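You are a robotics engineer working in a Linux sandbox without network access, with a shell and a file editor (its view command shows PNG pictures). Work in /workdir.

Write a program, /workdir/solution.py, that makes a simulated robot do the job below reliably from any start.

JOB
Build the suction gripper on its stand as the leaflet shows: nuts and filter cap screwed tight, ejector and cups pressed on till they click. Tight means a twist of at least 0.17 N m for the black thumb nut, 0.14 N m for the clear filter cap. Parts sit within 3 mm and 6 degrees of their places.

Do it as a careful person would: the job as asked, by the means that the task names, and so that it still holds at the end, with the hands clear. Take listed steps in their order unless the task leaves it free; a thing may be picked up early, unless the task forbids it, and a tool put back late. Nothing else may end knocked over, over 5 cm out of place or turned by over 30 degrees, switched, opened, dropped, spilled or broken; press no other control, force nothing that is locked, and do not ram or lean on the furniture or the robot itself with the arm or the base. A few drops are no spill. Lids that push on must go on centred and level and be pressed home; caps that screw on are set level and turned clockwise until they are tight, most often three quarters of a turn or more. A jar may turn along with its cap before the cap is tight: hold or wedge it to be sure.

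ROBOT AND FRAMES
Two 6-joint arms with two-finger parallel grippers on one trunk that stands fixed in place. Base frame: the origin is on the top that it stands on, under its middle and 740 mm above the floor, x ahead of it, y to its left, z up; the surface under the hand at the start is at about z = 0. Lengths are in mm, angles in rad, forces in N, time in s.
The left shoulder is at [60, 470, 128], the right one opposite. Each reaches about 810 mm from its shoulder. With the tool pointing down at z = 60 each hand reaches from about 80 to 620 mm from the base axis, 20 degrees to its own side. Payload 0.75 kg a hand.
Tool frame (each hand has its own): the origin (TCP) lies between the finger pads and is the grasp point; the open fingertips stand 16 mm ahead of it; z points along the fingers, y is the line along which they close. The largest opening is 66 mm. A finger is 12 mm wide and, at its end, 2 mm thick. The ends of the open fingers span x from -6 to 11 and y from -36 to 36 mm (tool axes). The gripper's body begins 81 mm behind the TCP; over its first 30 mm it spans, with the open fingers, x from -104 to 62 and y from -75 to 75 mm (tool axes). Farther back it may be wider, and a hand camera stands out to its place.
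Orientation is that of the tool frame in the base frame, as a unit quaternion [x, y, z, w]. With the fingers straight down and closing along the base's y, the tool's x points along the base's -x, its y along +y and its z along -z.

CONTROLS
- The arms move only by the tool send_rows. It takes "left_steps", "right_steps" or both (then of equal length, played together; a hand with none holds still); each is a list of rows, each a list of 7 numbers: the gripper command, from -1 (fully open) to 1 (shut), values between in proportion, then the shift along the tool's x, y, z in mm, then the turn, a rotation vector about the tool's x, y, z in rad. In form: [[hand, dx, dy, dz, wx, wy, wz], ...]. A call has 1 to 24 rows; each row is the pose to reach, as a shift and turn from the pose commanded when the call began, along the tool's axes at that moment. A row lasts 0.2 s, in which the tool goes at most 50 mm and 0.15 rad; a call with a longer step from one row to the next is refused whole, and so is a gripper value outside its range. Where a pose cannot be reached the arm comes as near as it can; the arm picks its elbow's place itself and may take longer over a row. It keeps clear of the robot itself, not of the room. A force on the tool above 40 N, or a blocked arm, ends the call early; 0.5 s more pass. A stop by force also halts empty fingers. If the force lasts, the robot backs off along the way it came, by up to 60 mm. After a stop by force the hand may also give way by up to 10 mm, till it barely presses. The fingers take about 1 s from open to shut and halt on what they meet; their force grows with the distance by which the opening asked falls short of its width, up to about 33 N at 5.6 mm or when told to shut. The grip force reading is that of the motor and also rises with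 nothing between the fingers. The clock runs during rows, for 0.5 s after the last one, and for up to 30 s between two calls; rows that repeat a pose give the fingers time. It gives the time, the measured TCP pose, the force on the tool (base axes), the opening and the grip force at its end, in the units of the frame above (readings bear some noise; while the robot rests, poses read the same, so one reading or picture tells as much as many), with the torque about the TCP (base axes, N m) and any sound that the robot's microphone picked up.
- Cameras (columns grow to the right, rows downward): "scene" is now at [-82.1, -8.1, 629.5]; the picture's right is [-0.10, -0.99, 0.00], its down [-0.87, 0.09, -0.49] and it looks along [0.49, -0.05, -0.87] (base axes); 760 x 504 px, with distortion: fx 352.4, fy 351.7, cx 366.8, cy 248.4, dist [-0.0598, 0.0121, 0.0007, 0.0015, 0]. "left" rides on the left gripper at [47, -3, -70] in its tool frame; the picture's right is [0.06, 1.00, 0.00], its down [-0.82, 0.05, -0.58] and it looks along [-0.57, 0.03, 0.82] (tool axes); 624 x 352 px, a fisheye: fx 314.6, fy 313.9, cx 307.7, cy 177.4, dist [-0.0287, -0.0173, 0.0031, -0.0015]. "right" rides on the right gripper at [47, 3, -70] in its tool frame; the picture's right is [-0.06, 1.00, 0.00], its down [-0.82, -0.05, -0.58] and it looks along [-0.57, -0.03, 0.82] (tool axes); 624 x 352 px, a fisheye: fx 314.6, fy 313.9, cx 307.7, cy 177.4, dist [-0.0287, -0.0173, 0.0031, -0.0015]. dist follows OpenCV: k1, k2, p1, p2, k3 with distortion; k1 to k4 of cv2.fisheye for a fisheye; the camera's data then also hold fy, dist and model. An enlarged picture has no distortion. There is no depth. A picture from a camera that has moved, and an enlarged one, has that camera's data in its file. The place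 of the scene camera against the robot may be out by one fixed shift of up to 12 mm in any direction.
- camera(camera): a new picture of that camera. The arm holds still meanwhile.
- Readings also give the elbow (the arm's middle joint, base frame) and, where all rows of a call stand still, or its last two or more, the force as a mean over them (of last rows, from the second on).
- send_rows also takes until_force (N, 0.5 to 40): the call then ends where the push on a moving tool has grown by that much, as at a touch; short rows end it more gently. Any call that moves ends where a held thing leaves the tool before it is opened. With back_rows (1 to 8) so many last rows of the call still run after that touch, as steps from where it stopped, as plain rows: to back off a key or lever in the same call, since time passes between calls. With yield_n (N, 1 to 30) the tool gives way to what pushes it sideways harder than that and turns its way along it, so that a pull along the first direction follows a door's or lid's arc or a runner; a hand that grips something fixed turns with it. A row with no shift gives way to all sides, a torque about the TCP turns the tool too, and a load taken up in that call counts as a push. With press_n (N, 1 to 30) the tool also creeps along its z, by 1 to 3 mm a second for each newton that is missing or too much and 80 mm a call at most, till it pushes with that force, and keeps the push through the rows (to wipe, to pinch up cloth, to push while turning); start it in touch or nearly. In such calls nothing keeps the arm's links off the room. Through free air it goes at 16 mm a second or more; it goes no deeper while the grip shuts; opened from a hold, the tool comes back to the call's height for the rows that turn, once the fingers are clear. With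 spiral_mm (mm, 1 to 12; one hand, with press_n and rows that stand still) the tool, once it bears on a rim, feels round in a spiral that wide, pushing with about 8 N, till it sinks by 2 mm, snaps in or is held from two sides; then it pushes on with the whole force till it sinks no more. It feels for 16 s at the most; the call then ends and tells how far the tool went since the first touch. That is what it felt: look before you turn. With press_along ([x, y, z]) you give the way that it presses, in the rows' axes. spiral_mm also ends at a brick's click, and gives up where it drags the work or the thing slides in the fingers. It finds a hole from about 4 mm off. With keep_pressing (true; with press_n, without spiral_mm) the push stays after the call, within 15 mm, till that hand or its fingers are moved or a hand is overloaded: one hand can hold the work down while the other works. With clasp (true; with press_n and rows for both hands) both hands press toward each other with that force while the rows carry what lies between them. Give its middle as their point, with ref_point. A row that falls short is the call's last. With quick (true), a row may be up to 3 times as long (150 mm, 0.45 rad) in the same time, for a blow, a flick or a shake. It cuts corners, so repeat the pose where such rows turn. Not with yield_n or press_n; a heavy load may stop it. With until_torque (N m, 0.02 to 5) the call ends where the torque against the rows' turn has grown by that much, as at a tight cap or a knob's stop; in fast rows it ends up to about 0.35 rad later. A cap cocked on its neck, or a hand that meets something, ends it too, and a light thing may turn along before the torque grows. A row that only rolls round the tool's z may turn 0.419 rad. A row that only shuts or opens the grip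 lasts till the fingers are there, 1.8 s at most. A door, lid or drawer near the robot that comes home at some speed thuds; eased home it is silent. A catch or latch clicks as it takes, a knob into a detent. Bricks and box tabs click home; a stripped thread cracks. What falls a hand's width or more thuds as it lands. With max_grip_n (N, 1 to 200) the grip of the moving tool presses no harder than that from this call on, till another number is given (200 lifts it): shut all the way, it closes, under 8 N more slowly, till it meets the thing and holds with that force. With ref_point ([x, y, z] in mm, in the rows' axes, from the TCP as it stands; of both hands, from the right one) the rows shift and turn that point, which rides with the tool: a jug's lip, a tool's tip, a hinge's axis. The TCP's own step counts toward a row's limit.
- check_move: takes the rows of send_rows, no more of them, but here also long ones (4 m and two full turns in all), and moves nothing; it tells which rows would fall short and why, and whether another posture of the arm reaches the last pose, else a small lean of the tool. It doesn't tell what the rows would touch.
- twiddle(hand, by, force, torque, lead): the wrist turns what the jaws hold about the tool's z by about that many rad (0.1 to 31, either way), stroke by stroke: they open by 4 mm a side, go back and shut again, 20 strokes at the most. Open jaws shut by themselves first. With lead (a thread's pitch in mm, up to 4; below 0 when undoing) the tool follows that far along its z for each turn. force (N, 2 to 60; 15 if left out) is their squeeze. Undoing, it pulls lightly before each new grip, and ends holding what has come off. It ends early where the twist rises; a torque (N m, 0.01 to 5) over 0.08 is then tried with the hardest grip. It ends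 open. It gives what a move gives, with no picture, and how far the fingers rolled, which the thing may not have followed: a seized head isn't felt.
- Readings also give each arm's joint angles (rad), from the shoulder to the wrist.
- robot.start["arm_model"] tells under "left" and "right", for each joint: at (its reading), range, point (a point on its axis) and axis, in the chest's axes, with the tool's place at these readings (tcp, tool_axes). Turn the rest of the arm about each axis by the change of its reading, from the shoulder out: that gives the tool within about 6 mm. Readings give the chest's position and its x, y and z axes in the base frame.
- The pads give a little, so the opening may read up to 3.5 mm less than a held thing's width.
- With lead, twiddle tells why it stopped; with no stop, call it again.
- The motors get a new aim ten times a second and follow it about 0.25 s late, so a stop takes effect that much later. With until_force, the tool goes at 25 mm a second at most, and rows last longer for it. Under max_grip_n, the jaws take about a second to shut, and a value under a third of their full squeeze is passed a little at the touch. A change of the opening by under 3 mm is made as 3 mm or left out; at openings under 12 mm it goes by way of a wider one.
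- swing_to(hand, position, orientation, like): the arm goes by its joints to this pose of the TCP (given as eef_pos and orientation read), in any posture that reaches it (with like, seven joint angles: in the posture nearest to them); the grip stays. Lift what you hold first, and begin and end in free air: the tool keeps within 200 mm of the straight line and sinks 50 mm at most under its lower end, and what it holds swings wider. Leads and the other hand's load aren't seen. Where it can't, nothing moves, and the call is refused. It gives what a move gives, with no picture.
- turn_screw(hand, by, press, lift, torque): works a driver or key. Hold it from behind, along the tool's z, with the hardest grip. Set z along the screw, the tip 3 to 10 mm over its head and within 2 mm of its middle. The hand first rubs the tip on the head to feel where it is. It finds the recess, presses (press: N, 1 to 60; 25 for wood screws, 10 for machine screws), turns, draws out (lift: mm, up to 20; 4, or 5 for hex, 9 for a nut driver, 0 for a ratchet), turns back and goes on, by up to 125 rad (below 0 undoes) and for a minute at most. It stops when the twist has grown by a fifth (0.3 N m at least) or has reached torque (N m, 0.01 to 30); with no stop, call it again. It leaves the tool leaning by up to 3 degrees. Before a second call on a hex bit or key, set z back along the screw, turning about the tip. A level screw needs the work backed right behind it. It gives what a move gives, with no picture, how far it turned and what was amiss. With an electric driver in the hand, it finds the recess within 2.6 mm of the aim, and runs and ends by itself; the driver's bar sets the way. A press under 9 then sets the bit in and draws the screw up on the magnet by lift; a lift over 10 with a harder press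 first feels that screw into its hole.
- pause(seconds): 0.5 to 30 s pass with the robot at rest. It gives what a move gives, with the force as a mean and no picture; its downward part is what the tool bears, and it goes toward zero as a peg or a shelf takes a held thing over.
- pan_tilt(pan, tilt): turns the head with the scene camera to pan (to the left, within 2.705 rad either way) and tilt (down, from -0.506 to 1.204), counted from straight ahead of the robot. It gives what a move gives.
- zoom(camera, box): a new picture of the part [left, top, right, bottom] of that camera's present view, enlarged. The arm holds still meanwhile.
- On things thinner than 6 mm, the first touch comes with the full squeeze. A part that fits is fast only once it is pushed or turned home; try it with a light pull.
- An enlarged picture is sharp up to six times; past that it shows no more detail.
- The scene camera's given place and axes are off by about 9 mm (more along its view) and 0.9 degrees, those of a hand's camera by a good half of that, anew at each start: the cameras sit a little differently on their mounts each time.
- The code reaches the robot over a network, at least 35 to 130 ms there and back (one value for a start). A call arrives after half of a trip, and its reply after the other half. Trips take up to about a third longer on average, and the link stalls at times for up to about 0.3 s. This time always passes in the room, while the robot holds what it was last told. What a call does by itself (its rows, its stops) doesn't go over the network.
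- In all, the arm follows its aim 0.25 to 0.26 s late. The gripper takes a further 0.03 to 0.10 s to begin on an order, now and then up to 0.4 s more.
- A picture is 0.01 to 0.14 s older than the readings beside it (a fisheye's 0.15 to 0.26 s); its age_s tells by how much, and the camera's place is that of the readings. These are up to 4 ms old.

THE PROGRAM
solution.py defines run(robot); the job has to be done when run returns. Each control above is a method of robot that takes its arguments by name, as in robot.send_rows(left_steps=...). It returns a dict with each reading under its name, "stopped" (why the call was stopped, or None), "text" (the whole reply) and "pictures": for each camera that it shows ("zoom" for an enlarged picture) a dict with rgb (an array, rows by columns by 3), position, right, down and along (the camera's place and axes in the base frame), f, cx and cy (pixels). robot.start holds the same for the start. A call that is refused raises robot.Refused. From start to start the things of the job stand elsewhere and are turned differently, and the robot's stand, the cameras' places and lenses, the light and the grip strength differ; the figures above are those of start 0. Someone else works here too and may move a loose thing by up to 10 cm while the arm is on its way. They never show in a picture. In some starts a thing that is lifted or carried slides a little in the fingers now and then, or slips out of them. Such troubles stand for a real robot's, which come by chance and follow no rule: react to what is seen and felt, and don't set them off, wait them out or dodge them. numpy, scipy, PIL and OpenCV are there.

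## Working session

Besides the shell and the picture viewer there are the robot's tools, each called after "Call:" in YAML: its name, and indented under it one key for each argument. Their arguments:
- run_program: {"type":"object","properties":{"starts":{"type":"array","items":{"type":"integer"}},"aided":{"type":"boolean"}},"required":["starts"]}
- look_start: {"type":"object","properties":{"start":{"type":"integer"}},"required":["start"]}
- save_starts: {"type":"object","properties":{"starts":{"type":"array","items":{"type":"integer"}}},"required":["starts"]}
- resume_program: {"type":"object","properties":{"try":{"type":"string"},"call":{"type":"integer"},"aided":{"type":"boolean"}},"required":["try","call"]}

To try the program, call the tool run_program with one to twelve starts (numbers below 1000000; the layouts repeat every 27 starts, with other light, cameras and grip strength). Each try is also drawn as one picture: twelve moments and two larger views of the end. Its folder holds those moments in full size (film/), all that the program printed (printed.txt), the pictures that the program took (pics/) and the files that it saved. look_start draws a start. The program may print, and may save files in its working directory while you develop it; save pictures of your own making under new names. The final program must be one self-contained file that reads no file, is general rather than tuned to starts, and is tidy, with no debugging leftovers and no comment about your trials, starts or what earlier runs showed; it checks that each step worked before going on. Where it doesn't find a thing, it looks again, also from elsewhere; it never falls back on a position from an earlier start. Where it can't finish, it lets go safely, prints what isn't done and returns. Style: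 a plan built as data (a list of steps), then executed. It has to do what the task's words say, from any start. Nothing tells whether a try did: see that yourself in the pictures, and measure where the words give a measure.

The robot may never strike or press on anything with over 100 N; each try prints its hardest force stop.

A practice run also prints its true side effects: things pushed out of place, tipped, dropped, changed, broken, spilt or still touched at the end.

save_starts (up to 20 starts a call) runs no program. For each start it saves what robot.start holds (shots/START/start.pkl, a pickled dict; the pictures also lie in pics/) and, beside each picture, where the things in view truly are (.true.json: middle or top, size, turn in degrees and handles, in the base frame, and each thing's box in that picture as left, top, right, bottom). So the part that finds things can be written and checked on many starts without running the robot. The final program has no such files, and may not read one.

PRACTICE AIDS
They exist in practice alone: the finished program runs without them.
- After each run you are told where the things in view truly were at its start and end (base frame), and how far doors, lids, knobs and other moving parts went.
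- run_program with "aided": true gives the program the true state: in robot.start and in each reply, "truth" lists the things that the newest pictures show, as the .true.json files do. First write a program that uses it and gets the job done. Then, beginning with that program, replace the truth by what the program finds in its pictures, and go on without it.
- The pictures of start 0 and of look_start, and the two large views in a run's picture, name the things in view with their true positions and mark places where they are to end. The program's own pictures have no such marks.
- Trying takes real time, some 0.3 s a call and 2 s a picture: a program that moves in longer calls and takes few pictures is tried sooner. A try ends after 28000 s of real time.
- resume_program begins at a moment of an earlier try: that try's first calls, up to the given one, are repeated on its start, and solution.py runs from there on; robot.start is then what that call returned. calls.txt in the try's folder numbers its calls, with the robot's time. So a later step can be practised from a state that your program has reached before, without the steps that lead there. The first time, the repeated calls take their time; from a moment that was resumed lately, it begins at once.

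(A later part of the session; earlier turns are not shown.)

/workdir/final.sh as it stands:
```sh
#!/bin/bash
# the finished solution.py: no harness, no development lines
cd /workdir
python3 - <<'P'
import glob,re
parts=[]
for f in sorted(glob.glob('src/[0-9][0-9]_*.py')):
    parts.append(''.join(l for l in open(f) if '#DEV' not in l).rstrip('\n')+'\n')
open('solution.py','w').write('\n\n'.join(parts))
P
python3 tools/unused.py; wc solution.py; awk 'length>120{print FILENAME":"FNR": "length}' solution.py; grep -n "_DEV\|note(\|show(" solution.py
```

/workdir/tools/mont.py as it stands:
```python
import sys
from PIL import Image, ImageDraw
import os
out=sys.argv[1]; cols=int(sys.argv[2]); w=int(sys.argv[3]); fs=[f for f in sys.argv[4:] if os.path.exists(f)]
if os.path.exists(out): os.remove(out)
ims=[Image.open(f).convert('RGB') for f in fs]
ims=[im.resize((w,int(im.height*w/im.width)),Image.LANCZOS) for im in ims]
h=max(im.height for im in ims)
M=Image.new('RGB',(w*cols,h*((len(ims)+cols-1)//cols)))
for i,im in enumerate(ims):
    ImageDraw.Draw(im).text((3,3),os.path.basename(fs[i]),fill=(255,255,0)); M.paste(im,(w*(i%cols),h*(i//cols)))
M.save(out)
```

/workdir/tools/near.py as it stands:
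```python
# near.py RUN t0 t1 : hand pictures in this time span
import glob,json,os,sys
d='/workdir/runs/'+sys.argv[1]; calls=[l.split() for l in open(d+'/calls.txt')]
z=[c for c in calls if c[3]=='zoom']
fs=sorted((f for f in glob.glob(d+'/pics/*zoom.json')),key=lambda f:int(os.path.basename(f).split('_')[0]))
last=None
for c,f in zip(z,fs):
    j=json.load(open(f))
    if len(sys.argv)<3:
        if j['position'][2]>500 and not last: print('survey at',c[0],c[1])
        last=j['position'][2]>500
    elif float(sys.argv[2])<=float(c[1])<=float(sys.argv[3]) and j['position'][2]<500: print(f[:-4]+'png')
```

```bash
cd /workdir && ./final.sh; cp solution.py /tmp/final_058.py; cut -c1-260 runs/057_start159/log.txt | grep -v "settle\|lower" | sed -n 1,80p
```

```text
unused arg edges eye
unused arg edges step
unused arg hides eye
unbound set()
  2181  13907 113400 solution.py
[9 0s c5] survey [('leaflet', 0.95, [551.0, -4.0, 133.0]), ('wide tray', 0.99, [187.0, -154.0, 9.0]), ('long tray', 0.95, [379.0, -260.0, 7.0]), ('cup', 0.67, [454.0, 332.0, 25.0]), ('cup', 0.63, [332.0, -272.0, 11.0]), ('cup', 0.6, [289.0, -291.0, 11.0])]
[10 1027s c5]   move right cost 0.60 [ 250. -300.  130.] [ 2.2  2.1  2.3  0.2 -0.8  0. ]
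[12 1027s c5] mount right 0.82 [-3.2  5.4  4.5 -0.1 -0.2  0.3] [1.1 1.1 1.2]
[13 1027s c5]   localise 0.87 swlm [ 3.   1.7 -0.2 -1.5 -3.2  1.7]
[14 1032s c5]   move right cost 0.72 [ 250. -120.  140.] [ 1.3  1.3  2.  -0.  -1.  -0.1]
[15 1032s c6]   localise 0.89 swlmk [ 2.8  0.4 -0.1 -0.2  0.2 -0. ]
[16 1036s c6]   move right cost 0.87 [230. -60. 130.] [-0.   0.9 -0.6 -0.2 -0.6  0. ]
[17 1036s c6]   localise 0.88 swmk [ 1.4  1.1  0.7 -0.1 -0.  -0.1]
[18 1041s c6]   move right cost 1.02 [ 380. -400.  250.] [-1.   2.2  2.1  0.6 -0.5  0. ]
[19 1045s c6]   move left cost 0.75 [250. 250. 130.] [ 0.8 -0.   1.   0.1 -0.5 -0.2]
[21 1045s c6] mount left 0.82 [-4.6  2.4  4.4 -0.3 -0.2 -0.4] [0.9 0.8 0.9]
[22 1045s c7]   localise 0.71 smk [-2.  -4.1  0.4  0.6 -2.3 -1.1]
[23 1049s c7]   move left cost 0.81 [250. 120. 140.] [ 1.8  0.7 -1.1  0.4 -0.4 -0.2]
[24 1049s c7]   localise 0.85 swlmk [ 4.9  0.  -1.9 -0.4  0.6 -0.2]
[25 1053s c7]   move left cost 1.05 [250.  60. 140.] [ 2.2  0.2 -1.8  0.6 -0.4 -0.2]
[26 1053s c7]   localise 0.79 swlmk [ 1.2  0.4 -0.6 -0.  -0.2  0. ]
[26 1053s c7] STEP 17 press on cup 2
[26 1053s c8]  plan left cup 3.14 [454. 332.  24.] final w 21 tilts [43, 45]
[27 1058s c8]   move left cost 0.90 [451. 321.  83.] [ 1.   0.4 -0.3 -0.   0.2 -0. ]
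[28 1058s c8]   localise 0.00  [ 0.  0. -0. -0. -0.  0.]
[28 1058s c8]   refind cup [0.63] [ 5.5 -2.5 -1.9  0.1 -0.   0. ] 
[28 1058s c8]  plan left cup 3.25 [459. 329.  23.] final w 21 tilts [36, 53]
[29 1061s c9]   move left cost 0.24 [456. 319.  83.] [-0.  -0.2 -1.5 -0.   0.3  0.2]
[30 1061s c9]   localise 0.01 s [-0.5 -0.5  0.4 -0.2  0.1 -0. ]
[30 1061s c9]   refind cup [0.6] [ 0.2  0.  -0.6 -0.4  0.1  0.6] 
[33 1065s c9]   refind cup [0.75] [-0.2  0.1 -0.3  0.  -0.  -0.1] 
[34 1068s c9]   at grip [ 0.3 -0.9 -0.3  0.3  0.2  0. ]
[35 1070s c9]   shut 16.70 [ 0.7 -0.9 -0.2  0.5 -0.3  0. ]
[36 1070s c9]   held cup [45.1 74.9] [ 0.2 -0.2  0.1  0.8 -0.3 -2. ] 
[37 1073s c9] STOPPED send_rows stopped in row 10 (left hand): the held thing left the tool; the commanded pose is now the measured one
[37 1073s c9] TEXT send_rows stopped in row 10 (left hand): the held thing left the tool; the commanded pose is now the measured one
[37 1073s c9] TROUBLE the cup slipped out of the fingers 
[40 1081s c9]   move left cost 1.11 [380. 430. 250.] [-1.   3.2  3.7 -0.4 -0.6  0.1]
[49 1081s c10] survey [('leaflet', 0.95, [551.0, -4.0, 133.0]), ('wide tray', 0.99, [187.0, -154.0, 9.0]), ('long tray', 0.95, [379.0, -260.0, 7.0]), ('cup', 0.58, [505.0, 310.0, 11.0])]
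[49 1081s c10] STEP 17 press on cup 2
[49 1081s c12]  plan left cup 6.84 [505. 310.  10.] [ 60. 150.  10.] w 21 tilts [2, 2]
[50 1090s c12]   move left cost 1.59 [505. 309.  74.] [ 2.1  1.4  5.7 -0.3 -0.6 -0.3]
[51 1090s c12]   localise 0.00  [ 0.  0. -0. -0.  0. -0.]
[51 1090s c12]   refind cup [0.71] [ 1.7 -5.4 -1.9  0.7  0.1 -0.6] 
[51 1090s c14]  plan left cup 6.74 [507. 304.  11.] [ 60. 150.  10.] w 21 tilts [1, 2]
[52 1094s c14]   move left cost 0.18 [507. 304.  74.] [ 1.8  0.6  4.8 -0.5 -0.4 -0.2]
[53 1094s c14]   localise 0.00  [-0.  0. -0. -0.  0. -0.]
[53 1094s c14]   refind cup [0.74] [-0.1 -0.1 -1.9  0.2  0.   0.1] 
[55 1096s c14]   refind cup [0.84] [ 0.  -0.1 -0.4 -0.4 -0.1 -0. ] 
[56 1098s c14]   at grip [-0.7 -1.8 -0.4  0.1  0.3 -0.4]
[57 1100s c14]   shut 16.40 [-2.2 -2.5 -1.3  0.1  0.6 -0.6]
[58 1100s c14]   held cup [36.7 67. ] [ 0.1 -0.2  0.6 -0.3 -0.1 -1.6] 
[62 1117s c15]   move left cost 6.29 [ 72. 138.  52.] [ 3.6 -1.   1.5 -0.3 -1.1  0.1]
[63 1117s c15]   localise 0.00  [-0.  0. -0.  0.  0. -0.]
[64 1117s c15]   follow cup 0.86 [88.1]  15.50
[72 1129s c15]   refind cup [0.82] [ 2.2  2.9  0.3  0.2  0.1 -1.6] 
[72 1129s c15]  plan left cup 2.85 [ 72. 143.  11.] final w 21 tilts [43, 45]
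[74 1138s c16]   move left cost 2.67 [ 80. 135.  70.] [ 1.7 -0.2 -2.7  0.3 -0.4  0.8]
[75 1138s c16]   localise 0.00 s [-0.  0. -0.  0.  0.  0.]
[75 1138s c16]   refind cup [0.61] [ 0.2  2.1 -0.2  0.2  0.2 -0.1] 
[77 1140s c16]   refind cup [0.74] [ 0.2 -0.7  1.1  0.   0.  -0.1] 
[78 1142s c16]   at grip [-1.6  2.   0.2  0.4  0.5 -0.2]
[79 1144s c16]   shut 16.70 [ 0.8  3.9 -0.1  0.8  0.3 -0.3]
[80 1144s c16]   held cup [41.3 64.5] [ 0.3 -0.4  1.5 -0.3 -0.2  1.2] 
[83 1154s c16]   move left cost 4.26 [312.  98. 143.] [ 1.9  3.2 -2.8  0.5 -0.2  0.6]
[84 1154s c17]   localise 0.80 mswk [-0.5  1.8  0.6 -0.3 -1.1  0.8]
[84 1154s c17]   held cup [42.3 56.9] [-1.2 -0.6 -0.4  0.2  0.3  0. ] 
[84 1154s c17]   line up [ 0.6  4.4 36.4  0.3 -1.  -0. ] 
[87 1160s c17]   localise 0.73 mswk [-0.5  0.7  0.3 -0.1 -0.4  0.1]
[87 1160s c18]   held cup [62.1] [ 0.2  0.1  0.1 -0.1 -0.  -0. ] 
[87 1160s c18]   line up [ 0.8  0.6 20.4 -0.2 -0.2  0. ] 
[89 1162s c18]   localise 0.74 mswk [-0.3  0.5 -0.3 -0.3 -0.2 -0.2]
[89 1162s c18]   follow cup 1.00 [98.8]  19.50
[89 1162s c18]   line up [ 0.1 -0.5 14.   0.   0.1 -0. ] 
[95 1169s c18]   localise 0.78 mswk [ 0.2  0.2 -0.2 -0.1 -0.1 -0.1]
[95 1169s c18]   follow cup 0.66 [95.9] [ 0.9  0.5 -0.   1.6 -3.2 -0. ] 18.90
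[95 1169s c18]   seen cup [-0.5 -0.4  6.3  1.1 -2.6 -0. ] 
[97 1172s c18]    press 8 [0.1 0.3 8.6] [ 0.   0.  -0.1 -0.3 -0.2 -0.4] 18.90 
[98 1174s c18]    press 12 [ 1.   0.  12.3] [ 0.4 -0.  -0.4  0.   0.   0.1] 18.90 
[99 1176s c18]    press 16 [-0.8  0.3 14.7] [-0.  -0.2 -0.7  0.3  0.1 -0. ] 19.20 
[100 1178s c18]    press 20 [ 0.8 -2.  19.2] [-0.2  0.3 -1.3  0.1  0.   0.1] 19.20 
[101 1180s c18] TEXT send_rows heard: snap
[101 1180s c18]    press 24 [ 0.6 -1.1 20.9] [ 0.2 -0.1 -3.5  0.3  0.3  0.1] 19.20 SNAP
[102 1182s c18]    press 0 [-0.5  0.8  0. ] [ 0.1  0.   0.1 -0.1 -0.1  0.1] 19.20 SNAP
[104 1186s c18] STEP 20 take the hands clear
```

```bash
cd /workdir && cmp solution.py /tmp/final_058.py && grep -c "_DEV" solution.py; diff /tmp/final_056.py solution.py; rm -rf /tmp/src_058; cp -r src /tmp/src_058; df -h /workdir | tail -1
```

```text
0
709a710
> SLABS = (STAND, MANIFOLD, KEEPER, KEEPER_REST, LONG_TRAY, WIDE_TRAY, LEAFLET)
884c885
<         slabs = [body for body in known if isinstance(body, Thing) and not body.kind.small]
---
>         slabs = [body for body in known if body.shape in SLABS]
889c890
<         screens = [body for body in (*known, *view.covers) if body not in slabs or body.kind.name == "leaflet"]
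---
>         screens = [body for body in (*known, *view.covers) if body not in slabs or body.shape is LEAFLET]
/dev/vda        252G   22G   60G  27% /
```

Call:
run_program:
  starts: [165,166,167,168,169,170,171,172,173,174]

```text
start 165: the program ran to its end; ended at 1293 s after 724 calls; force stops 0; side effects: none; picture: runs/058_start165/film.png
truly, at the start (base frame, mm): blue manifold middle [75.0, 235.0, 23.0], turned -104.0 degrees; keeper plate middle [227.0, 306.0, 16.0], turned -127.0 degrees; white filter middle [330.0, -162.0, 11.0], turned 82.0 degrees; brass plunger middle [95.0, -42.0, 28.0], turned -163.0 degrees; brass plunger middle [395.0, -218.0, 28.0], turned -71.0 degrees; brass plunger middle [46.0, -66.0, 28.0], turned 167.0 degrees; brass plunger middle [297.0, -463.0, 28.0], turned -155.0 degrees; black thumb nut middle [272.0, -187.0, 8.0], turned -147.0 degrees; black thumb nut middle [382.0, -459.0, 8.0], turned 170.0 degrees; clear filter cap middle [348.0, -21.0, 18.0], turned 131.0 degrees; vacuum ejector middle [85.0, -302.0, 9.0], turned -20.0 degrees; red suction cup middle [130.0, -138.0, 10.0], turned 104.0 degrees; red suction cup middle [286.0, -355.0, 10.0], turned -11.0 degrees; red suction cup middle [187.0, -176.0, 10.0], turned 40.0 degrees; red suction cup middle [333.0, -416.0, 24.0], turned 24.0 degrees; plunger holder middle [210.0, -310.0, 9.0], turned -90.0 degrees
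truly, at the end (base frame, mm): blue manifold middle [245.0, -21.0, 51.0], turned -90.0 degrees; keeper plate middle [245.0, 21.0, 55.0], turned 90.0 degrees; white filter middle [245.0, -122.0, 67.0], turned 10.0 degrees; brass plunger middle [229.0, -3.0, 64.0], turned -42.0 degrees; brass plunger middle [261.0, 47.0, 64.0], turned -160.0 degrees; brass plunger middle [229.0, 47.0, 64.0], turned 78.0 degrees; brass plunger middle [261.0, -3.0, 64.0], turned 42.0 degrees; black thumb nut middle [245.0, -39.0, 66.0], turned -49.0 degrees; black thumb nut middle [246.0, 83.0, 66.0], turned 122.0 degrees; clear filter cap middle [245.0, -122.0, 66.0], turned -18.0 degrees; vacuum ejector middle [245.0, -80.0, 68.0], turned -90.0 degrees; red suction cup middle [229.0, -3.0, 95.0], turned 171.0 degrees; red suction cup middle [261.0, -3.0, 95.0], turned 116.0 degrees; red suction cup middle [262.0, 47.0, 97.0], turned 49.0 degrees; red suction cup middle [229.0, 47.0, 95.0], turned -1.0 degrees; fittings holder middle [330.0, -310.0, 7.0], turned -90.0 degrees
put in plunger 2: the plunger slipped out of the fingers
press on cup 1: the cup slipped out of the fingers
The suction gripper is built.

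start 166: the program ran to its end; ended at 1439 s after 783 calls; force stops 0; side effects: none; picture: runs/058_start166/film.png
truly, at the start (base frame, mm): blue manifold middle [6.0, 293.0, 23.0], turned -12.0 degrees; keeper plate middle [286.0, 253.0, 16.0], turned -98.0 degrees; white filter middle [111.0, -12.0, 11.0], turned 108.0 degrees; brass plunger middle [400.0, -214.0, 28.0], turned 48.0 degrees; brass plunger middle [41.0, -127.0, 28.0], turned -128.0 degrees; brass plunger middle [-47.0, -129.0, 28.0], turned -140.0 degrees; brass plunger middle [486.0, -176.0, 28.0], turned -180.0 degrees; black thumb nut middle [96.0, -92.0, 8.0], turned 123.0 degrees; black thumb nut middle [277.0, 71.0, 8.0], turned -161.0 degrees; clear filter cap middle [342.0, -326.0, 18.0], turned -40.0 degrees; vacuum ejector middle [249.0, -455.0, 9.0], turned -179.0 degrees; red suction cup middle [123.0, 117.0, 14.0], turned -150.0 degrees; red suction cup middle [338.0, -419.0, 10.0], turned -180.0 degrees; red suction cup middle [259.0, 8.0, 10.0], turned -68.0 degrees; red suction cup middle [223.0, -222.0, 10.0], turned 112.0 degrees; keeper rest middle [286.0, 253.0, 6.0], turned -98.0 degrees
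truly, at the end (base frame, mm): blue manifold middle [195.0, 29.0, 51.0], turned -90.0 degrees; keeper plate middle [194.0, 72.0, 55.0], turned 90.0 degrees; white filter middle [195.0, -71.0, 67.0], turned 128.0 degrees; brass plunger middle [211.0, 97.0, 64.0], turned -56.0 degrees; brass plunger middle [179.0, 97.0, 64.0], turned 7.0 degrees; brass plunger middle [179.0, 47.0, 64.0], turned 175.0 degrees; brass plunger middle [211.0, 47.0, 64.0], turned -120.0 degrees; black thumb nut middle [195.0, 11.0, 66.0], turned -168.0 degrees; black thumb nut middle [195.0, 133.0, 66.0], turned 77.0 degrees; clear filter cap middle [195.0, -72.0, 66.0], turned -179.0 degrees; vacuum ejector middle [195.0, -30.0, 68.0], turned -89.0 degrees; red suction cup middle [211.0, 47.0, 96.0], turned -31.0 degrees; red suction cup middle [210.0, 97.0, 97.0], turned 166.0 degrees; red suction cup middle [179.0, 97.0, 96.0], turned -167.0 degrees; red suction cup middle [179.0, 47.0, 96.0], turned -71.0 degrees; fittings holder middle [280.0, -260.0, 7.0], turned -90.0 degrees
press on cup 2: the cup doesn't come free
The suction gripper is built.

start 167: the program ran to its end; ended at 1399 s after 779 calls; force stops 0; side effects: none; picture: runs/058_start167/film.png
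truly, at the start (base frame, mm): blue manifold middle [216.0, 270.0, 23.0], turned 48.0 degrees; keeper plate middle [400.0, 215.0, 16.0], turned -104.0 degrees; white filter middle [446.0, -490.0, 11.0], turned -97.0 degrees; brass plunger middle [358.0, -32.0, 28.0], turned 131.0 degrees; brass plunger middle [556.0, -266.0, 28.0], turned -21.0 degrees; brass plunger middle [310.0, -539.0, 28.0], turned 97.0 degrees; brass plunger middle [119.0, 12.0, 28.0], turned 123.0 degrees; black thumb nut middle [358.0, -100.0, 8.0], turned 97.0 degrees; black thumb nut middle [265.0, -38.0, 20.0], turned 93.0 degrees; clear filter cap middle [205.0, -436.0, 18.0], turned 4.0 degrees; vacuum ejector middle [452.0, -397.0, 28.0], turned -6.0 degrees; red suction cup middle [147.0, -270.0, 10.0], turned 26.0 degrees; red suction cup middle [318.0, -436.0, 10.0], turned 108.0 degrees; red suction cup middle [369.0, -248.0, 24.0], turned 85.0 degrees; red suction cup middle [405.0, -138.0, 10.0], turned 91.0 degrees; plunger holder middle [260.0, -310.0, 9.0], turned -90.0 degrees
truly, at the end (base frame, mm): blue manifold middle [295.0, -21.0, 51.0], turned -90.0 degrees; keeper plate middle [295.0, 21.0, 55.0], turned -91.0 degrees; white filter middle [295.0, -122.0, 67.0], turned -129.0 degrees; brass plunger middle [280.0, 47.0, 64.0], turned 100.0 degrees; brass plunger middle [312.0, -3.0, 64.0], turned -147.0 degrees; brass plunger middle [279.0, -3.0, 64.0], turned -128.0 degrees; brass plunger middle [312.0, 47.0, 64.0], turned -128.0 degrees; black thumb nut middle [296.0, 83.0, 67.0], turned -21.0 degrees; black thumb nut middle [295.0, -39.0, 66.0], turned 102.0 degrees; clear filter cap middle [295.0, -122.0, 66.0], turned 169.0 degrees; vacuum ejector middle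 [295.0, -80.0, 68.0], turned -90.0 degrees; red suction cup middle [312.0, -3.0, 96.0], turned -57.0 degrees; red suction cup middle [279.0, -3.0, 95.0], turned -164.0 degrees; red suction cup middle [280.0, 47.0, 95.0], turned 168.0 degrees; red suction cup middle [312.0, 47.0, 95.0], turned -34.0 degrees; fittings holder middle [385.0, -298.0, 7.0], turned -90.0 degrees
The suction gripper is built.

start 168: the program ran to its end; ended at 1908 s after 1116 calls; force stops 1, the hardest at 40 N; side effects: none; picture: runs/058_start168/film.png
truly, at the start (base frame, mm): blue manifold middle [130.0, 223.0, 23.0], turned 70.0 degrees; keeper plate middle [295.0, 326.0, 16.0], turned -106.0 degrees; white filter middle [191.0, -65.0, 11.0], turned -107.0 degrees; brass plunger middle [133.0, 22.0, 28.0], turned -77.0 degrees; brass plunger middle [215.0, 11.0, 28.0], turned 40.0 degrees; brass plunger middle [151.0, -328.0, 28.0], turned 45.0 degrees; brass plunger middle [231.0, -425.0, 28.0], turned 175.0 degrees; black thumb nut middle [307.0, -6.0, 20.0], turned -72.0 degrees; black thumb nut middle [475.0, -263.0, 8.0], turned 36.0 degrees; clear filter cap middle [194.0, -214.0, 18.0], turned -105.0 degrees; vacuum ejector middle [527.0, -132.0, 9.0], turned -30.0 degrees; red suction cup middle [323.0, -287.0, 10.0], turned 10.0 degrees; red suction cup middle [203.0, -121.0, 10.0], turned 1.0 degrees; red suction cup middle [403.0, -442.0, 10.0], turned -126.0 degrees; red suction cup middle [314.0, -130.0, 10.0], turned -105.0 degrees; fittings holder middle [380.0, -260.0, 7.0], turned -90.0 degrees
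truly, at the end (base frame, mm): blue manifold middle [295.0, 29.0, 51.0], turned -90.0 degrees; keeper plate middle [295.0, 72.0, 55.0], turned -90.0 degrees; white filter middle [295.0, -72.0, 67.0], turned -139.0 degrees; brass plunger middle [311.0, 47.0, 64.0], turned -5.0 degrees; brass plunger middle [311.0, 96.0, 64.0], turned -67.0 degrees; brass plunger middle [279.0, 47.0, 64.0], turned 179.0 degrees; brass plunger middle [279.0, 97.0, 64.0], turned -21.0 degrees; black thumb nut middle [296.0, 133.0, 66.0], turned -107.0 degrees; black thumb nut middle [295.0, 11.0, 67.0], turned 36.0 degrees; clear filter cap middle [294.0, -72.0, 66.0], turned -44.0 degrees; vacuum ejector middle [294.0, -30.0, 68.0], turned -90.0 degrees; red suction cup middle [311.0, 47.0, 95.0], turned -114.0 degrees; red suction cup middle [311.0, 96.0, 96.0], turned -18.0 degrees; red suction cup middle [279.0, 97.0, 95.0], turned -128.0 degrees; red suction cup middle [279.0, 47.0, 95.0], turned -119.0 degrees; keeper rest middle [294.0, 326.0, 6.0], turned -106.0 degrees
press on cup 1: the cup isn't where it was
press on cup 4: the cup isn't where it was
press on cup 4: the cup doesn't go into its seat
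The suction gripper is built.

start 169: the program ran to its end; ended at 1481 s after 865 calls; force stops 1, the hardest at 52 N; side effects: none; picture: runs/058_start169/film.png
truly, at the start (base frame, mm): blue manifold middle [88.0, 183.0, 23.0], turned 151.0 degrees; keeper plate middle [391.0, 290.0, 16.0], turned -69.0 degrees; white filter middle [182.0, -79.0, 11.0], turned -149.0 degrees; brass plunger middle [139.0, 57.0, 28.0], turned -162.0 degrees; brass plunger middle [458.0, -327.0, 28.0], turned 71.0 degrees; brass plunger middle [420.0, -55.0, 28.0], turned 132.0 degrees; brass plunger middle [218.0, -156.0, 28.0], turned 125.0 degrees; black thumb nut middle [414.0, 15.0, 8.0], turned -167.0 degrees; black thumb nut middle [325.0, -318.0, 22.0], turned -9.0 degrees; clear filter cap middle [172.0, -216.0, 18.0], turned -17.0 degrees; vacuum ejector middle [159.0, -5.0, 9.0], turned -170.0 degrees; red suction cup middle [382.0, -90.0, 10.0], turned -75.0 degrees; red suction cup middle [190.0, 65.0, 10.0], turned 74.0 degrees; red suction cup middle [304.0, -434.0, 10.0], turned -20.0 degrees; red suction cup middle [141.0, -347.0, 10.0], turned 166.0 degrees; fittings holder middle [366.0, -279.0, 7.0], turned -106.0 degrees
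truly, at the end (base frame, mm): blue manifold middle [295.0, 28.0, 51.0], turned -90.0 degrees; keeper plate middle [295.0, 72.0, 55.0], turned -90.0 degrees; white filter middle [295.0, -72.0, 67.0], turned 43.0 degrees; brass plunger middle [311.0, 96.0, 64.0], turned 164.0 degrees; brass plunger middle [311.0, 46.0, 64.0], turned 22.0 degrees; brass plunger middle [279.0, 96.0, 64.0], turned 175.0 degrees; brass plunger middle [279.0, 46.0, 64.0], turned -161.0 degrees; black thumb nut middle [295.0, 132.0, 66.0], turned 97.0 degrees; black thumb nut middle [295.0, 10.0, 66.0], turned -166.0 degrees; clear filter cap middle [295.0, -73.0, 66.0], turned -34.0 degrees; vacuum ejector middle [295.0, -31.0, 68.0], turned -90.0 degrees; red suction cup middle [279.0, 47.0, 96.0], turned 170.0 degrees; red suction cup middle [279.0, 96.0, 95.0], turned 164.0 degrees; red suction cup middle [311.0, 96.0, 95.0], turned -59.0 degrees; red suction cup middle [311.0, 46.0, 95.0], turned 168.0 degrees; keeper rest middle [391.0, 290.0, 6.0], turned -69.0 degrees
set the manifold on the stand: the manifold slipped out of the fingers
press on cup 4: the cup slipped out of the fingers
The suction gripper is built.

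start 170: the program ran to its end; ended at 1477 s after 822 calls; force stops 0; side effects: none; picture: runs/058_start170/film.png
truly, at the start (base frame, mm): blue manifold middle [133.0, 245.0, 23.0], turned -82.0 degrees; keeper plate middle [330.0, 350.0, 16.0], turned -59.0 degrees; white filter middle [197.0, -39.0, 11.0], turned 69.0 degrees; brass plunger middle [463.0, -187.0, 28.0], turned 134.0 degrees; brass plunger middle [262.0, -440.0, 28.0], turned 98.0 degrees; brass plunger middle [69.0, -66.0, 28.0], turned 142.0 degrees; brass plunger middle [279.0, -133.0, 28.0], turned 162.0 degrees; black thumb nut middle [214.0, 132.0, 8.0], turned 56.0 degrees; black thumb nut middle [154.0, -31.0, 8.0], turned -127.0 degrees; clear filter cap middle [438.0, -346.0, 18.0], turned 171.0 degrees; vacuum ejector middle [395.0, -77.0, 9.0], turned 47.0 degrees; red suction cup middle [169.0, 19.0, 10.0], turned 162.0 degrees; red suction cup middle [363.0, -97.0, 14.0], turned -78.0 degrees; red suction cup middle [174.0, -379.0, 10.0], turned 35.0 degrees; red suction cup middle [186.0, -235.0, 10.0], turned -68.0 degrees; leaflet middle [560.0, 78.0, 133.0], turned -90.0 degrees
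truly, at the end (base frame, mm): blue manifold middle [295.0, 28.0, 51.0], turned -90.0 degrees; keeper plate middle [295.0, 71.0, 55.0], turned 90.0 degrees; white filter middle [295.0, -72.0, 67.0], turned -63.0 degrees; brass plunger middle [311.0, 46.0, 64.0], turned 61.0 degrees; brass plunger middle [279.0, 46.0, 64.0], turned -68.0 degrees; brass plunger middle [311.0, 96.0, 64.0], turned 52.0 degrees; brass plunger middle [279.0, 96.0, 64.0], turned -152.0 degrees; black thumb nut middle [295.0, 10.0, 66.0], turned 112.0 degrees; black thumb nut middle [295.0, 132.0, 66.0], turned 126.0 degrees; clear filter cap middle [295.0, -73.0, 66.0], turned 177.0 degrees; vacuum ejector middle [294.0, -31.0, 68.0], turned -90.0 degrees; red suction cup middle [279.0, 46.0, 95.0], turned -175.0 degrees; red suction cup middle [279.0, 96.0, 95.0], turned 139.0 degrees; red suction cup middle [311.0, 46.0, 95.0], turned 2.0 degrees; red suction cup middle [311.0, 96.0, 96.0], turned 4.0 degrees; keeper rest middle [330.0, 350.0, 6.0], turned -59.0 degrees
The suction gripper is built.

start 171: the program ran to its end; ended at 1454 s after 828 calls; force stops 0; side effects: none; picture: runs/058_start171/film.png
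truly, at the start (base frame, mm): blue manifold middle [124.0, 278.0, 23.0], turned 171.0 degrees; keeper plate middle [324.0, 278.0, 16.0], turned -88.0 degrees; white filter middle [350.0, -95.0, 11.0], turned -20.0 degrees; brass plunger middle [165.0, 161.0, 28.0], turned 124.0 degrees; brass plunger middle [80.0, -268.0, 28.0], turned 102.0 degrees; brass plunger middle [489.0, -204.0, 28.0], turned 31.0 degrees; brass plunger middle [444.0, -206.0, 28.0], turned -112.0 degrees; black thumb nut middle [175.0, -19.0, 8.0], turned -64.0 degrees; black thumb nut middle [351.0, -417.0, 8.0], turned 167.0 degrees; clear filter cap middle [324.0, -22.0, 18.0], turned -137.0 degrees; vacuum ejector middle [517.0, -313.0, 9.0], turned -44.0 degrees; red suction cup middle [108.0, 42.0, 10.0], turned -177.0 degrees; red suction cup middle [262.0, -336.0, 10.0], turned 148.0 degrees; red suction cup middle [319.0, -185.0, 24.0], turned 103.0 degrees; red suction cup middle [200.0, -117.0, 10.0], turned 62.0 degrees; leaflet middle [514.0, 93.0, 133.0], turned -85.0 degrees
truly, at the end (base frame, mm): blue manifold middle [245.0, 29.0, 51.0], turned -90.0 degrees; keeper plate middle [245.0, 72.0, 55.0], turned -90.0 degrees; white filter middle [245.0, -72.0, 67.0], turned -61.0 degrees; brass plunger middle [261.0, 97.0, 64.0], turned -21.0 degrees; brass plunger middle [229.0, 47.0, 64.0], turned -55.0 degrees; brass plunger middle [230.0, 97.0, 64.0], turned -87.0 degrees; brass plunger middle [261.0, 47.0, 64.0], turned -8.0 degrees; black thumb nut middle [246.0, 133.0, 66.0], turned 9.0 degrees; black thumb nut middle [245.0, 11.0, 66.0], turned 145.0 degrees; clear filter cap middle [245.0, -72.0, 66.0], turned -101.0 degrees; vacuum ejector middle [244.0,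 -30.0, 69.0], turned -91.0 degrees; red suction cup middle [261.0, 46.0, 95.0], turned -86.0 degrees; red suction cup middle [229.0, 47.0, 95.0], turned -157.0 degrees; red suction cup middle [261.0, 97.0, 95.0], turned -45.0 degrees; red suction cup middle [230.0, 97.0, 96.0], turned -176.0 degrees; fittings holder middle [330.0, -260.0, 7.0], turned -90.0 degrees
put in plunger 4: the plunger slipped out of the fingers
The suction gripper is built.

start 172: the program ran to its end; ended at 1506 s after 867 calls; force stops 0; side effects: none; picture: runs/058_start172/film.png
truly, at the start (base frame, mm): blue manifold middle [125.0, 260.0, 23.0], turned -22.0 degrees; keeper plate middle [362.0, 364.0, 16.0], turned -118.0 degrees; white filter middle [173.0, -82.0, 11.0], turned 39.0 degrees; brass plunger middle [178.0, -368.0, 28.0], turned 29.0 degrees; brass plunger middle [286.0, -95.0, 32.0], turned 108.0 degrees; brass plunger middle [584.0, -385.0, 28.0], turned 30.0 degrees; brass plunger middle [348.0, -84.0, 28.0], turned 96.0 degrees; black thumb nut middle [182.0, -14.0, 8.0], turned -72.0 degrees; black thumb nut middle [163.0, -292.0, 8.0], turned 176.0 degrees; clear filter cap middle [240.0, -385.0, 18.0], turned 47.0 degrees; vacuum ejector middle [548.0, -205.0, 9.0], turned 159.0 degrees; red suction cup middle [363.0, 21.0, 10.0], turned 170.0 degrees; red suction cup middle [232.0, -115.0, 10.0], turned -5.0 degrees; red suction cup middle [320.0, -255.0, 10.0], turned -95.0 degrees; red suction cup middle [322.0, -144.0, 10.0], turned 143.0 degrees; fittings holder middle [380.0, -260.0, 7.0], turned -90.0 degrees
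truly, at the end (base frame, mm): blue manifold middle [295.0, 29.0, 51.0], turned -90.0 degrees; keeper plate middle [294.0, 72.0, 55.0], turned 90.0 degrees; white filter middle [295.0, -72.0, 67.0], turned -128.0 degrees; brass plunger middle [279.0, 47.0, 64.0], turned -136.0 degrees; brass plunger middle [311.0, 97.0, 64.0], turned 32.0 degrees; brass plunger middle [279.0, 97.0, 64.0], turned 13.0 degrees; brass plunger middle [311.0, 47.0, 64.0], turned -70.0 degrees; black thumb nut middle [295.0, 133.0, 67.0], turned 122.0 degrees; black thumb nut middle [295.0, 11.0, 66.0], turned -152.0 degrees; clear filter cap middle [295.0, -72.0, 66.0], turned 111.0 degrees; vacuum ejector middle [294.0, -30.0, 69.0], turned -90.0 degrees; red suction cup middle [279.0, 97.0, 95.0], turned -179.0 degrees; red suction cup middle [311.0, 97.0, 95.0], turned 41.0 degrees; red suction cup middle [310.0, 47.0, 95.0], turned 4.0 degrees; red suction cup middle [279.0, 47.0, 95.0], turned -153.0 degrees; keeper rest middle [361.0, 364.0, 6.0], turned -118.0 degrees
set on nut 1: the nut slipped out of the fingers
set on nut 1: the nut slipped out of the fingers
The suction gripper is built.

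start 173: the program ran to its end; ended at 1548 s after 878 calls; force stops 0; side effects: none; picture: runs/058_start173/film.png
truly, at the start (base frame, mm): blue manifold middle [193.0, 309.0, 23.0], turned -95.0 degrees; keeper plate middle [346.0, 361.0, 16.0], turned -107.0 degrees; white filter middle [475.0, -376.0, 11.0], turned 101.0 degrees; brass plunger middle [196.0, 51.0, 28.0], turned -59.0 degrees; brass plunger middle [154.0, 47.0, 28.0], turned 152.0 degrees; brass plunger middle [133.0, -3.0, 28.0], turned 120.0 degrees; brass plunger middle [398.0, -11.0, 28.0], turned 58.0 degrees; black thumb nut middle [434.0, -255.0, 8.0], turned 3.0 degrees; black thumb nut middle [305.0, -439.0, 8.0], turned 89.0 degrees; clear filter cap middle [181.0, -182.0, 18.0], turned -147.0 degrees; vacuum ejector middle [326.0, -368.0, 9.0], turned 49.0 degrees; red suction cup middle [150.0, -346.0, 10.0], turned 109.0 degrees; red suction cup middle [201.0, -56.0, 10.0], turned 128.0 degrees; red suction cup middle [359.0, -64.0, 10.0], turned 119.0 degrees; red suction cup middle [343.0, -134.0, 10.0], turned 115.0 degrees; keeper rest middle [346.0, 361.0, 6.0], turned -107.0 degrees
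truly, at the end (base frame, mm): blue manifold middle [295.0, 28.0, 51.0], turned -90.0 degrees; keeper plate middle [295.0, 72.0, 55.0], turned 90.0 degrees; white filter middle [295.0, -73.0, 67.0], turned 38.0 degrees; brass plunger middle [311.0, 96.0, 64.0], turned -76.0 degrees; brass plunger middle [311.0, 46.0, 64.0], turned -104.0 degrees; brass plunger middle [279.0, 97.0, 64.0], turned 14.0 degrees; brass plunger middle [279.0, 47.0, 64.0], turned 56.0 degrees; black thumb nut middle [295.0, 10.0, 66.0], turned 60.0 degrees; black thumb nut middle [296.0, 132.0, 66.0], turned -90.0 degrees; clear filter cap middle [295.0, -73.0, 66.0], turned 86.0 degrees; vacuum ejector middle [294.0, -31.0, 68.0], turned -90.0 degrees; red suction cup middle [311.0, 46.0, 95.0], turned 46.0 degrees; red suction cup middle [311.0, 96.0, 95.0], turned -5.0 degrees; red suction cup middle [279.0, 97.0, 95.0], turned -60.0 degrees; red suction cup middle [279.0, 47.0, 95.0], turned -135.0 degrees; keeper rest middle [346.0, 361.0, 6.0], turned -107.0 degrees
The suction gripper is built.

start 174: the program ran to its end; ended at 1367 s after 781 calls; force stops 0; side effects: none; picture: runs/058_start174/film.png
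truly, at the start (base frame, mm): blue manifold middle [189.0, 180.0, 23.0], turned 46.0 degrees; keeper plate middle [370.0, 222.0, 16.0], turned -63.0 degrees; white filter middle [166.0, -71.0, 11.0], turned -152.0 degrees; brass plunger middle [339.0, -26.0, 18.0], turned -20.0 degrees; brass plunger middle [232.0, -140.0, 28.0], turned 169.0 degrees; brass plunger middle [131.0, -160.0, 28.0], turned 178.0 degrees; brass plunger middle [326.0, -265.0, 28.0], turned 79.0 degrees; black thumb nut middle [403.0, -361.0, 22.0], turned 128.0 degrees; black thumb nut middle [355.0, -154.0, 22.0], turned 100.0 degrees; clear filter cap middle [390.0, -432.0, 18.0], turned -42.0 degrees; vacuum ejector middle [456.0, -247.0, 9.0], turned 165.0 degrees; red suction cup middle [450.0, -152.0, 10.0], turned -37.0 degrees; red suction cup middle [214.0, -37.0, 10.0], turned 60.0 degrees; red suction cup middle [225.0, -419.0, 10.0], turned 11.0 degrees; red suction cup middle [391.0, -266.0, 24.0], turned -36.0 degrees; fittings holder middle [380.0, -260.0, 7.0], turned -90.0 degrees
truly, at the end (base frame, mm): blue manifold middle [295.0, 29.0, 51.0], turned -90.0 degrees; keeper plate middle [295.0, 72.0, 55.0], turned -91.0 degrees; white filter middle [295.0, -72.0, 67.0], turned -154.0 degrees; brass plunger middle [312.0, 97.0, 64.0], turned 16.0 degrees; brass plunger middle [279.0, 47.0, 64.0], turned 3.0 degrees; brass plunger middle [280.0, 97.0, 64.0], turned -108.0 degrees; brass plunger middle [311.0, 47.0, 64.0], turned 18.0 degrees; black thumb nut middle [295.0, 11.0, 66.0], turned 99.0 degrees; black thumb nut middle [296.0, 133.0, 66.0], turned 85.0 degrees; clear filter cap middle [294.0, -72.0, 66.0], turned 169.0 degrees; vacuum ejector middle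 [294.0, -30.0, 68.0], turned -90.0 degrees; red suction cup middle [280.0, 97.0, 95.0], turned 18.0 degrees; red suction cup middle [279.0, 47.0, 95.0], turned 174.0 degrees; red suction cup middle [312.0, 47.0, 95.0], turned 90.0 degrees; red suction cup middle [312.0, 96.0, 95.0], turned -33.0 degrees; fittings holder middle [380.0, -260.0, 7.0], turned -90.0 degrees
press on cup 4: the cup isn't where it was
The suction gripper is built.
```

```bash
cd /workdir && ls runs/058_start165/film; for r in 165 166 168 169; do tail -1 runs/058_start$r/calls.txt; done; python3 - <<'E'
from PIL import Image
import glob
ims=[]
for r in range(165,175):
    im=Image.open('runs/058_start%d/film.png'%r); ims.append(im)
print(ims[0].size)
import os
for f in sorted(glob.glob('runs/058_start165/film/*')): print(f, Image.open(f).size if f.endswith('png') or f.endswith('jpg') else '')
E
```

```text
00_0s.png
01_46s.png
02_90s.png
03_149s.png
04_219s.png
05_314s.png
06_433s.png
07_610s.png
08_800s.png
09_990s.png
10_1159s.png
11_1293s.png
724 1292.7 s send_rows
783 1439.1 s send_rows
1116 1908.0 s send_rows
865 1481.1 s send_rows
(1280, 1000)
runs/058_start165/film/00_0s.png (640, 400)
runs/058_start165/film/01_46s.png (640, 400)
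runs/058_start165/film/02_90s.png (640, 400)
runs/058_start165/film/03_149s.png (640, 400)
runs/058_start165/film/04_219s.png (640, 400)
runs/058_start165/film/05_314s.png (640, 400)
runs/058_start165/film/06_433s.png (640, 400)
runs/058_start165/film/07_610s.png (640, 400)
runs/058_start165/film/08_800s.png (640, 400)
runs/058_start165/film/09_990s.png (640, 400)
runs/058_start165/film/10_1159s.png (640, 400)
runs/058_start165/film/11_1293s.png (640, 400)
```

```bash
cd /workdir && python3 tools/mont.py /tmp/a.png 6 300 $(python3 tools/near.py 058_start165 0 9999 | tail -42)
```

```text
(no output)
```

View /tmp/a.png

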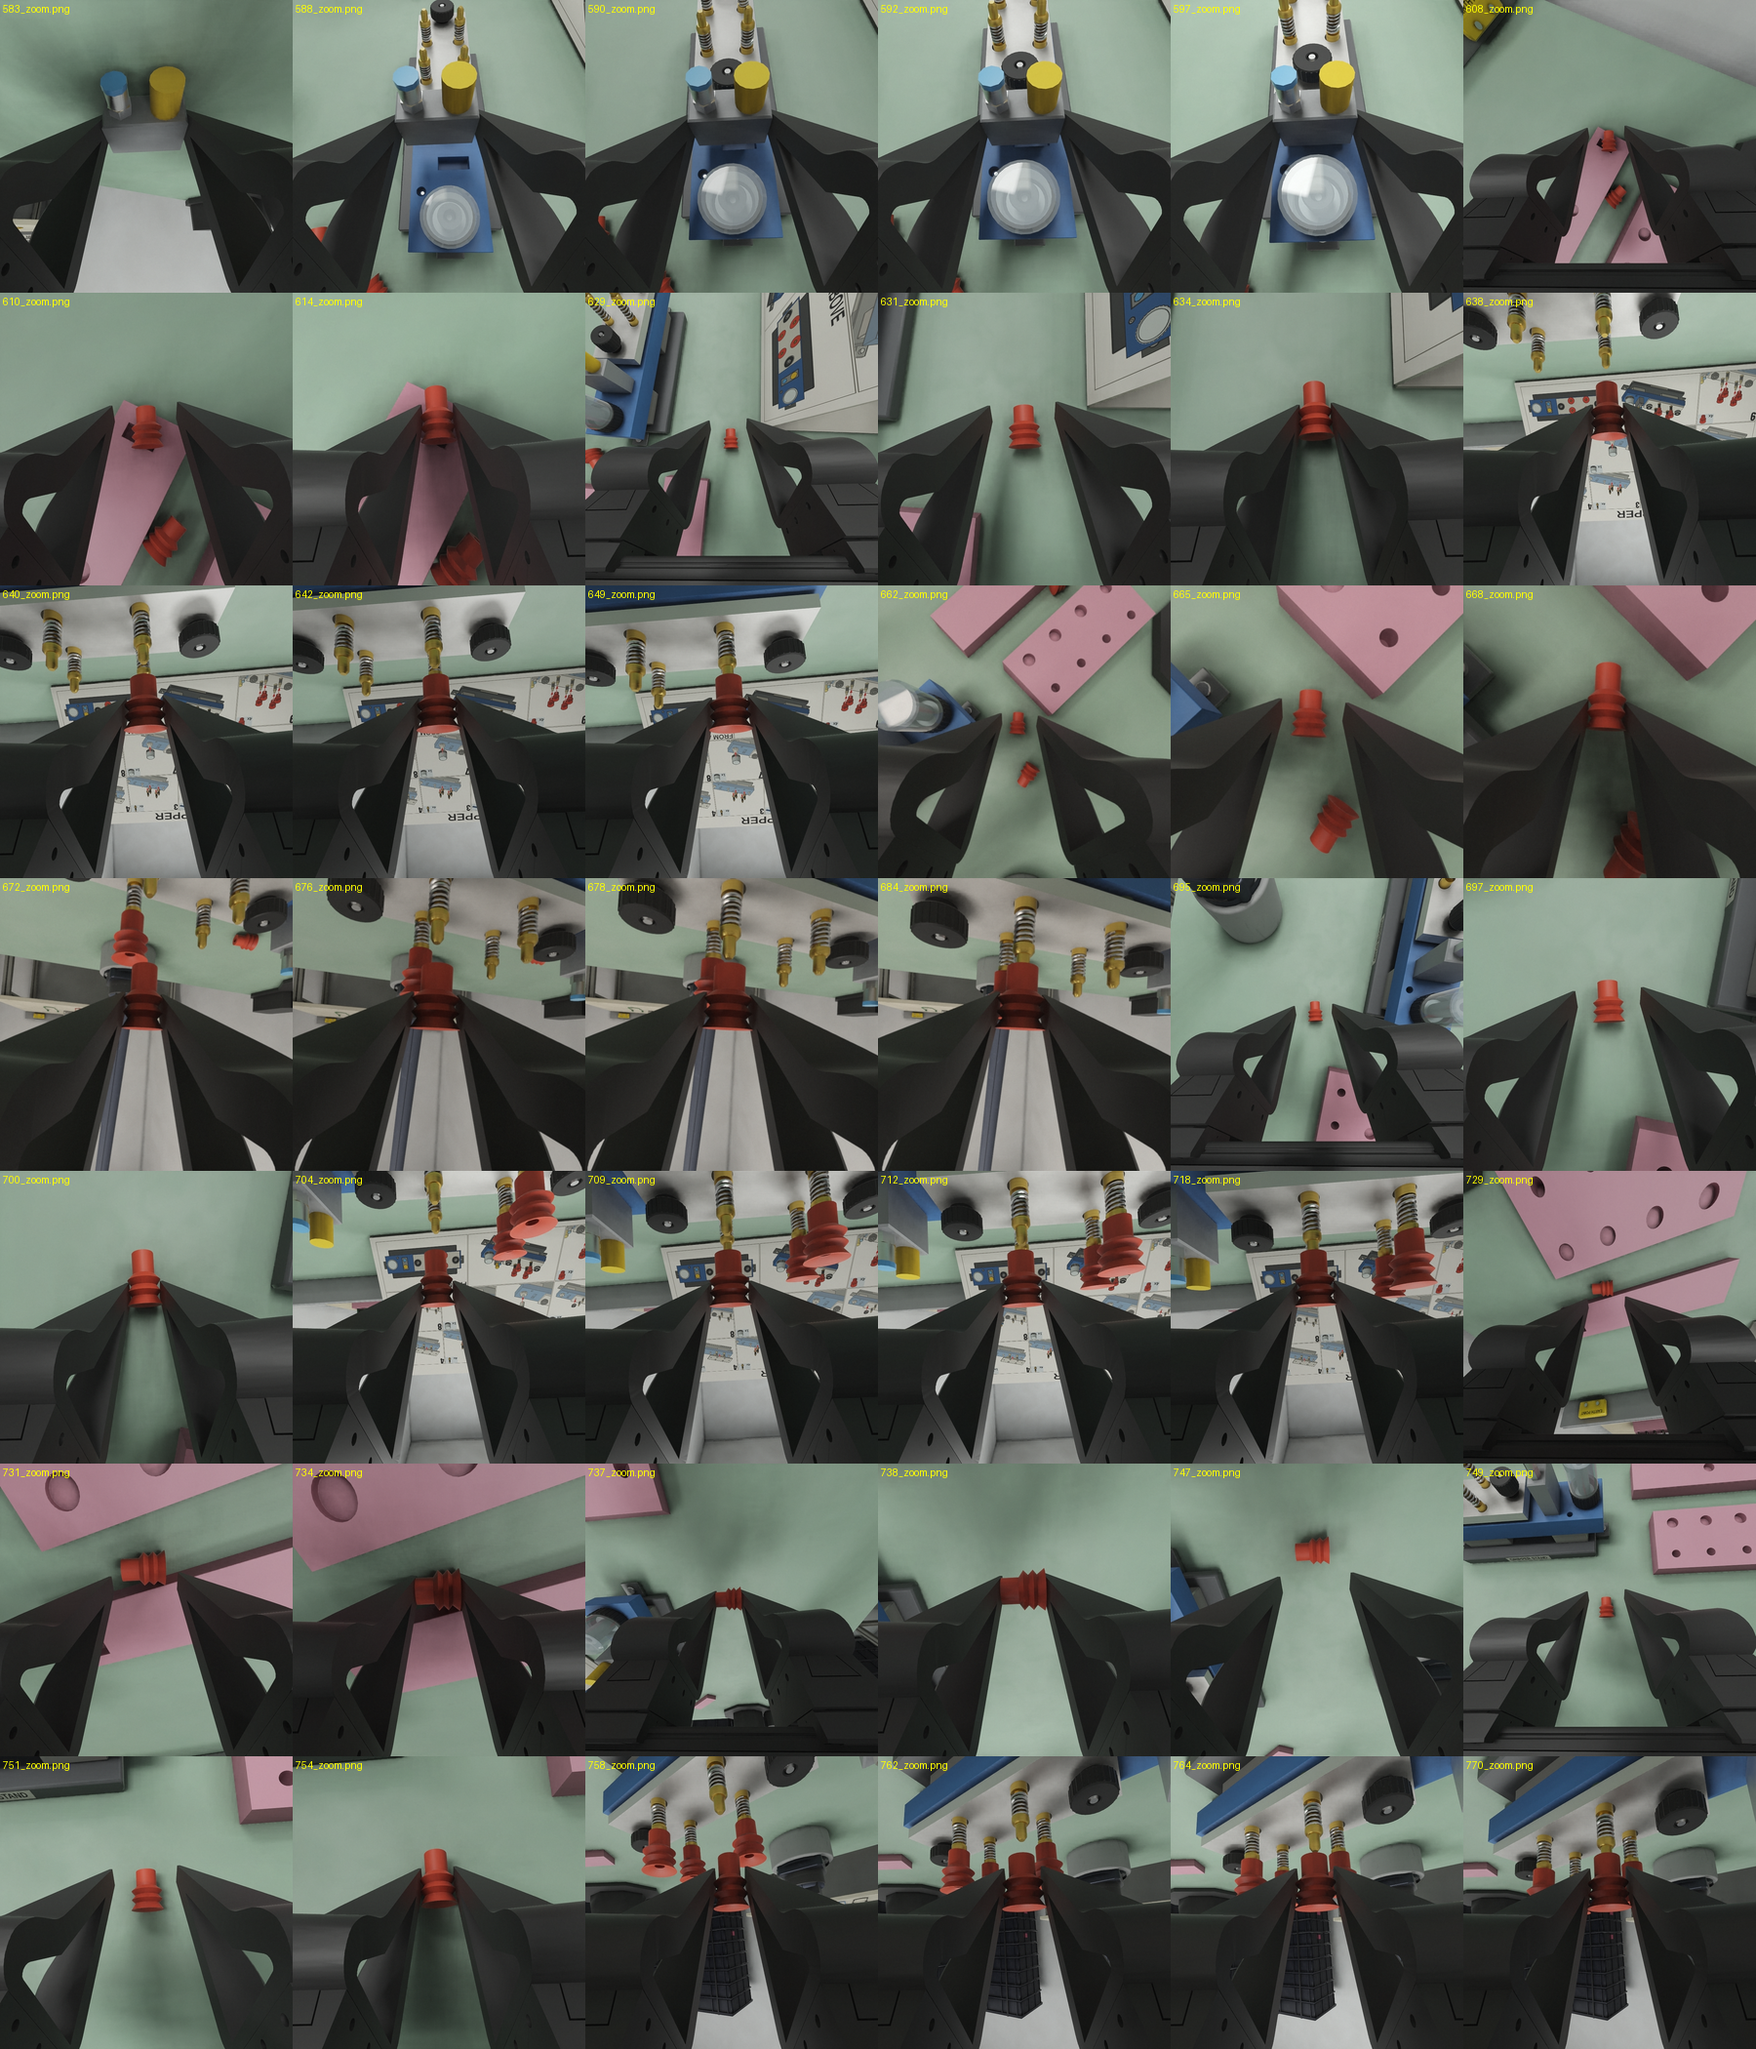

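```bash
cd /workdir && cmp solution.py /tmp/final_058.py && cat > solution.py <<'E'
def run(robot):
    for x in robot.camera(camera="scene")["truth"]:
        print(x["name"], [round(float(v), 1) for v in x["centre"]], "tilt", x.get("tilt"))
E
```

```text
(no output)
```

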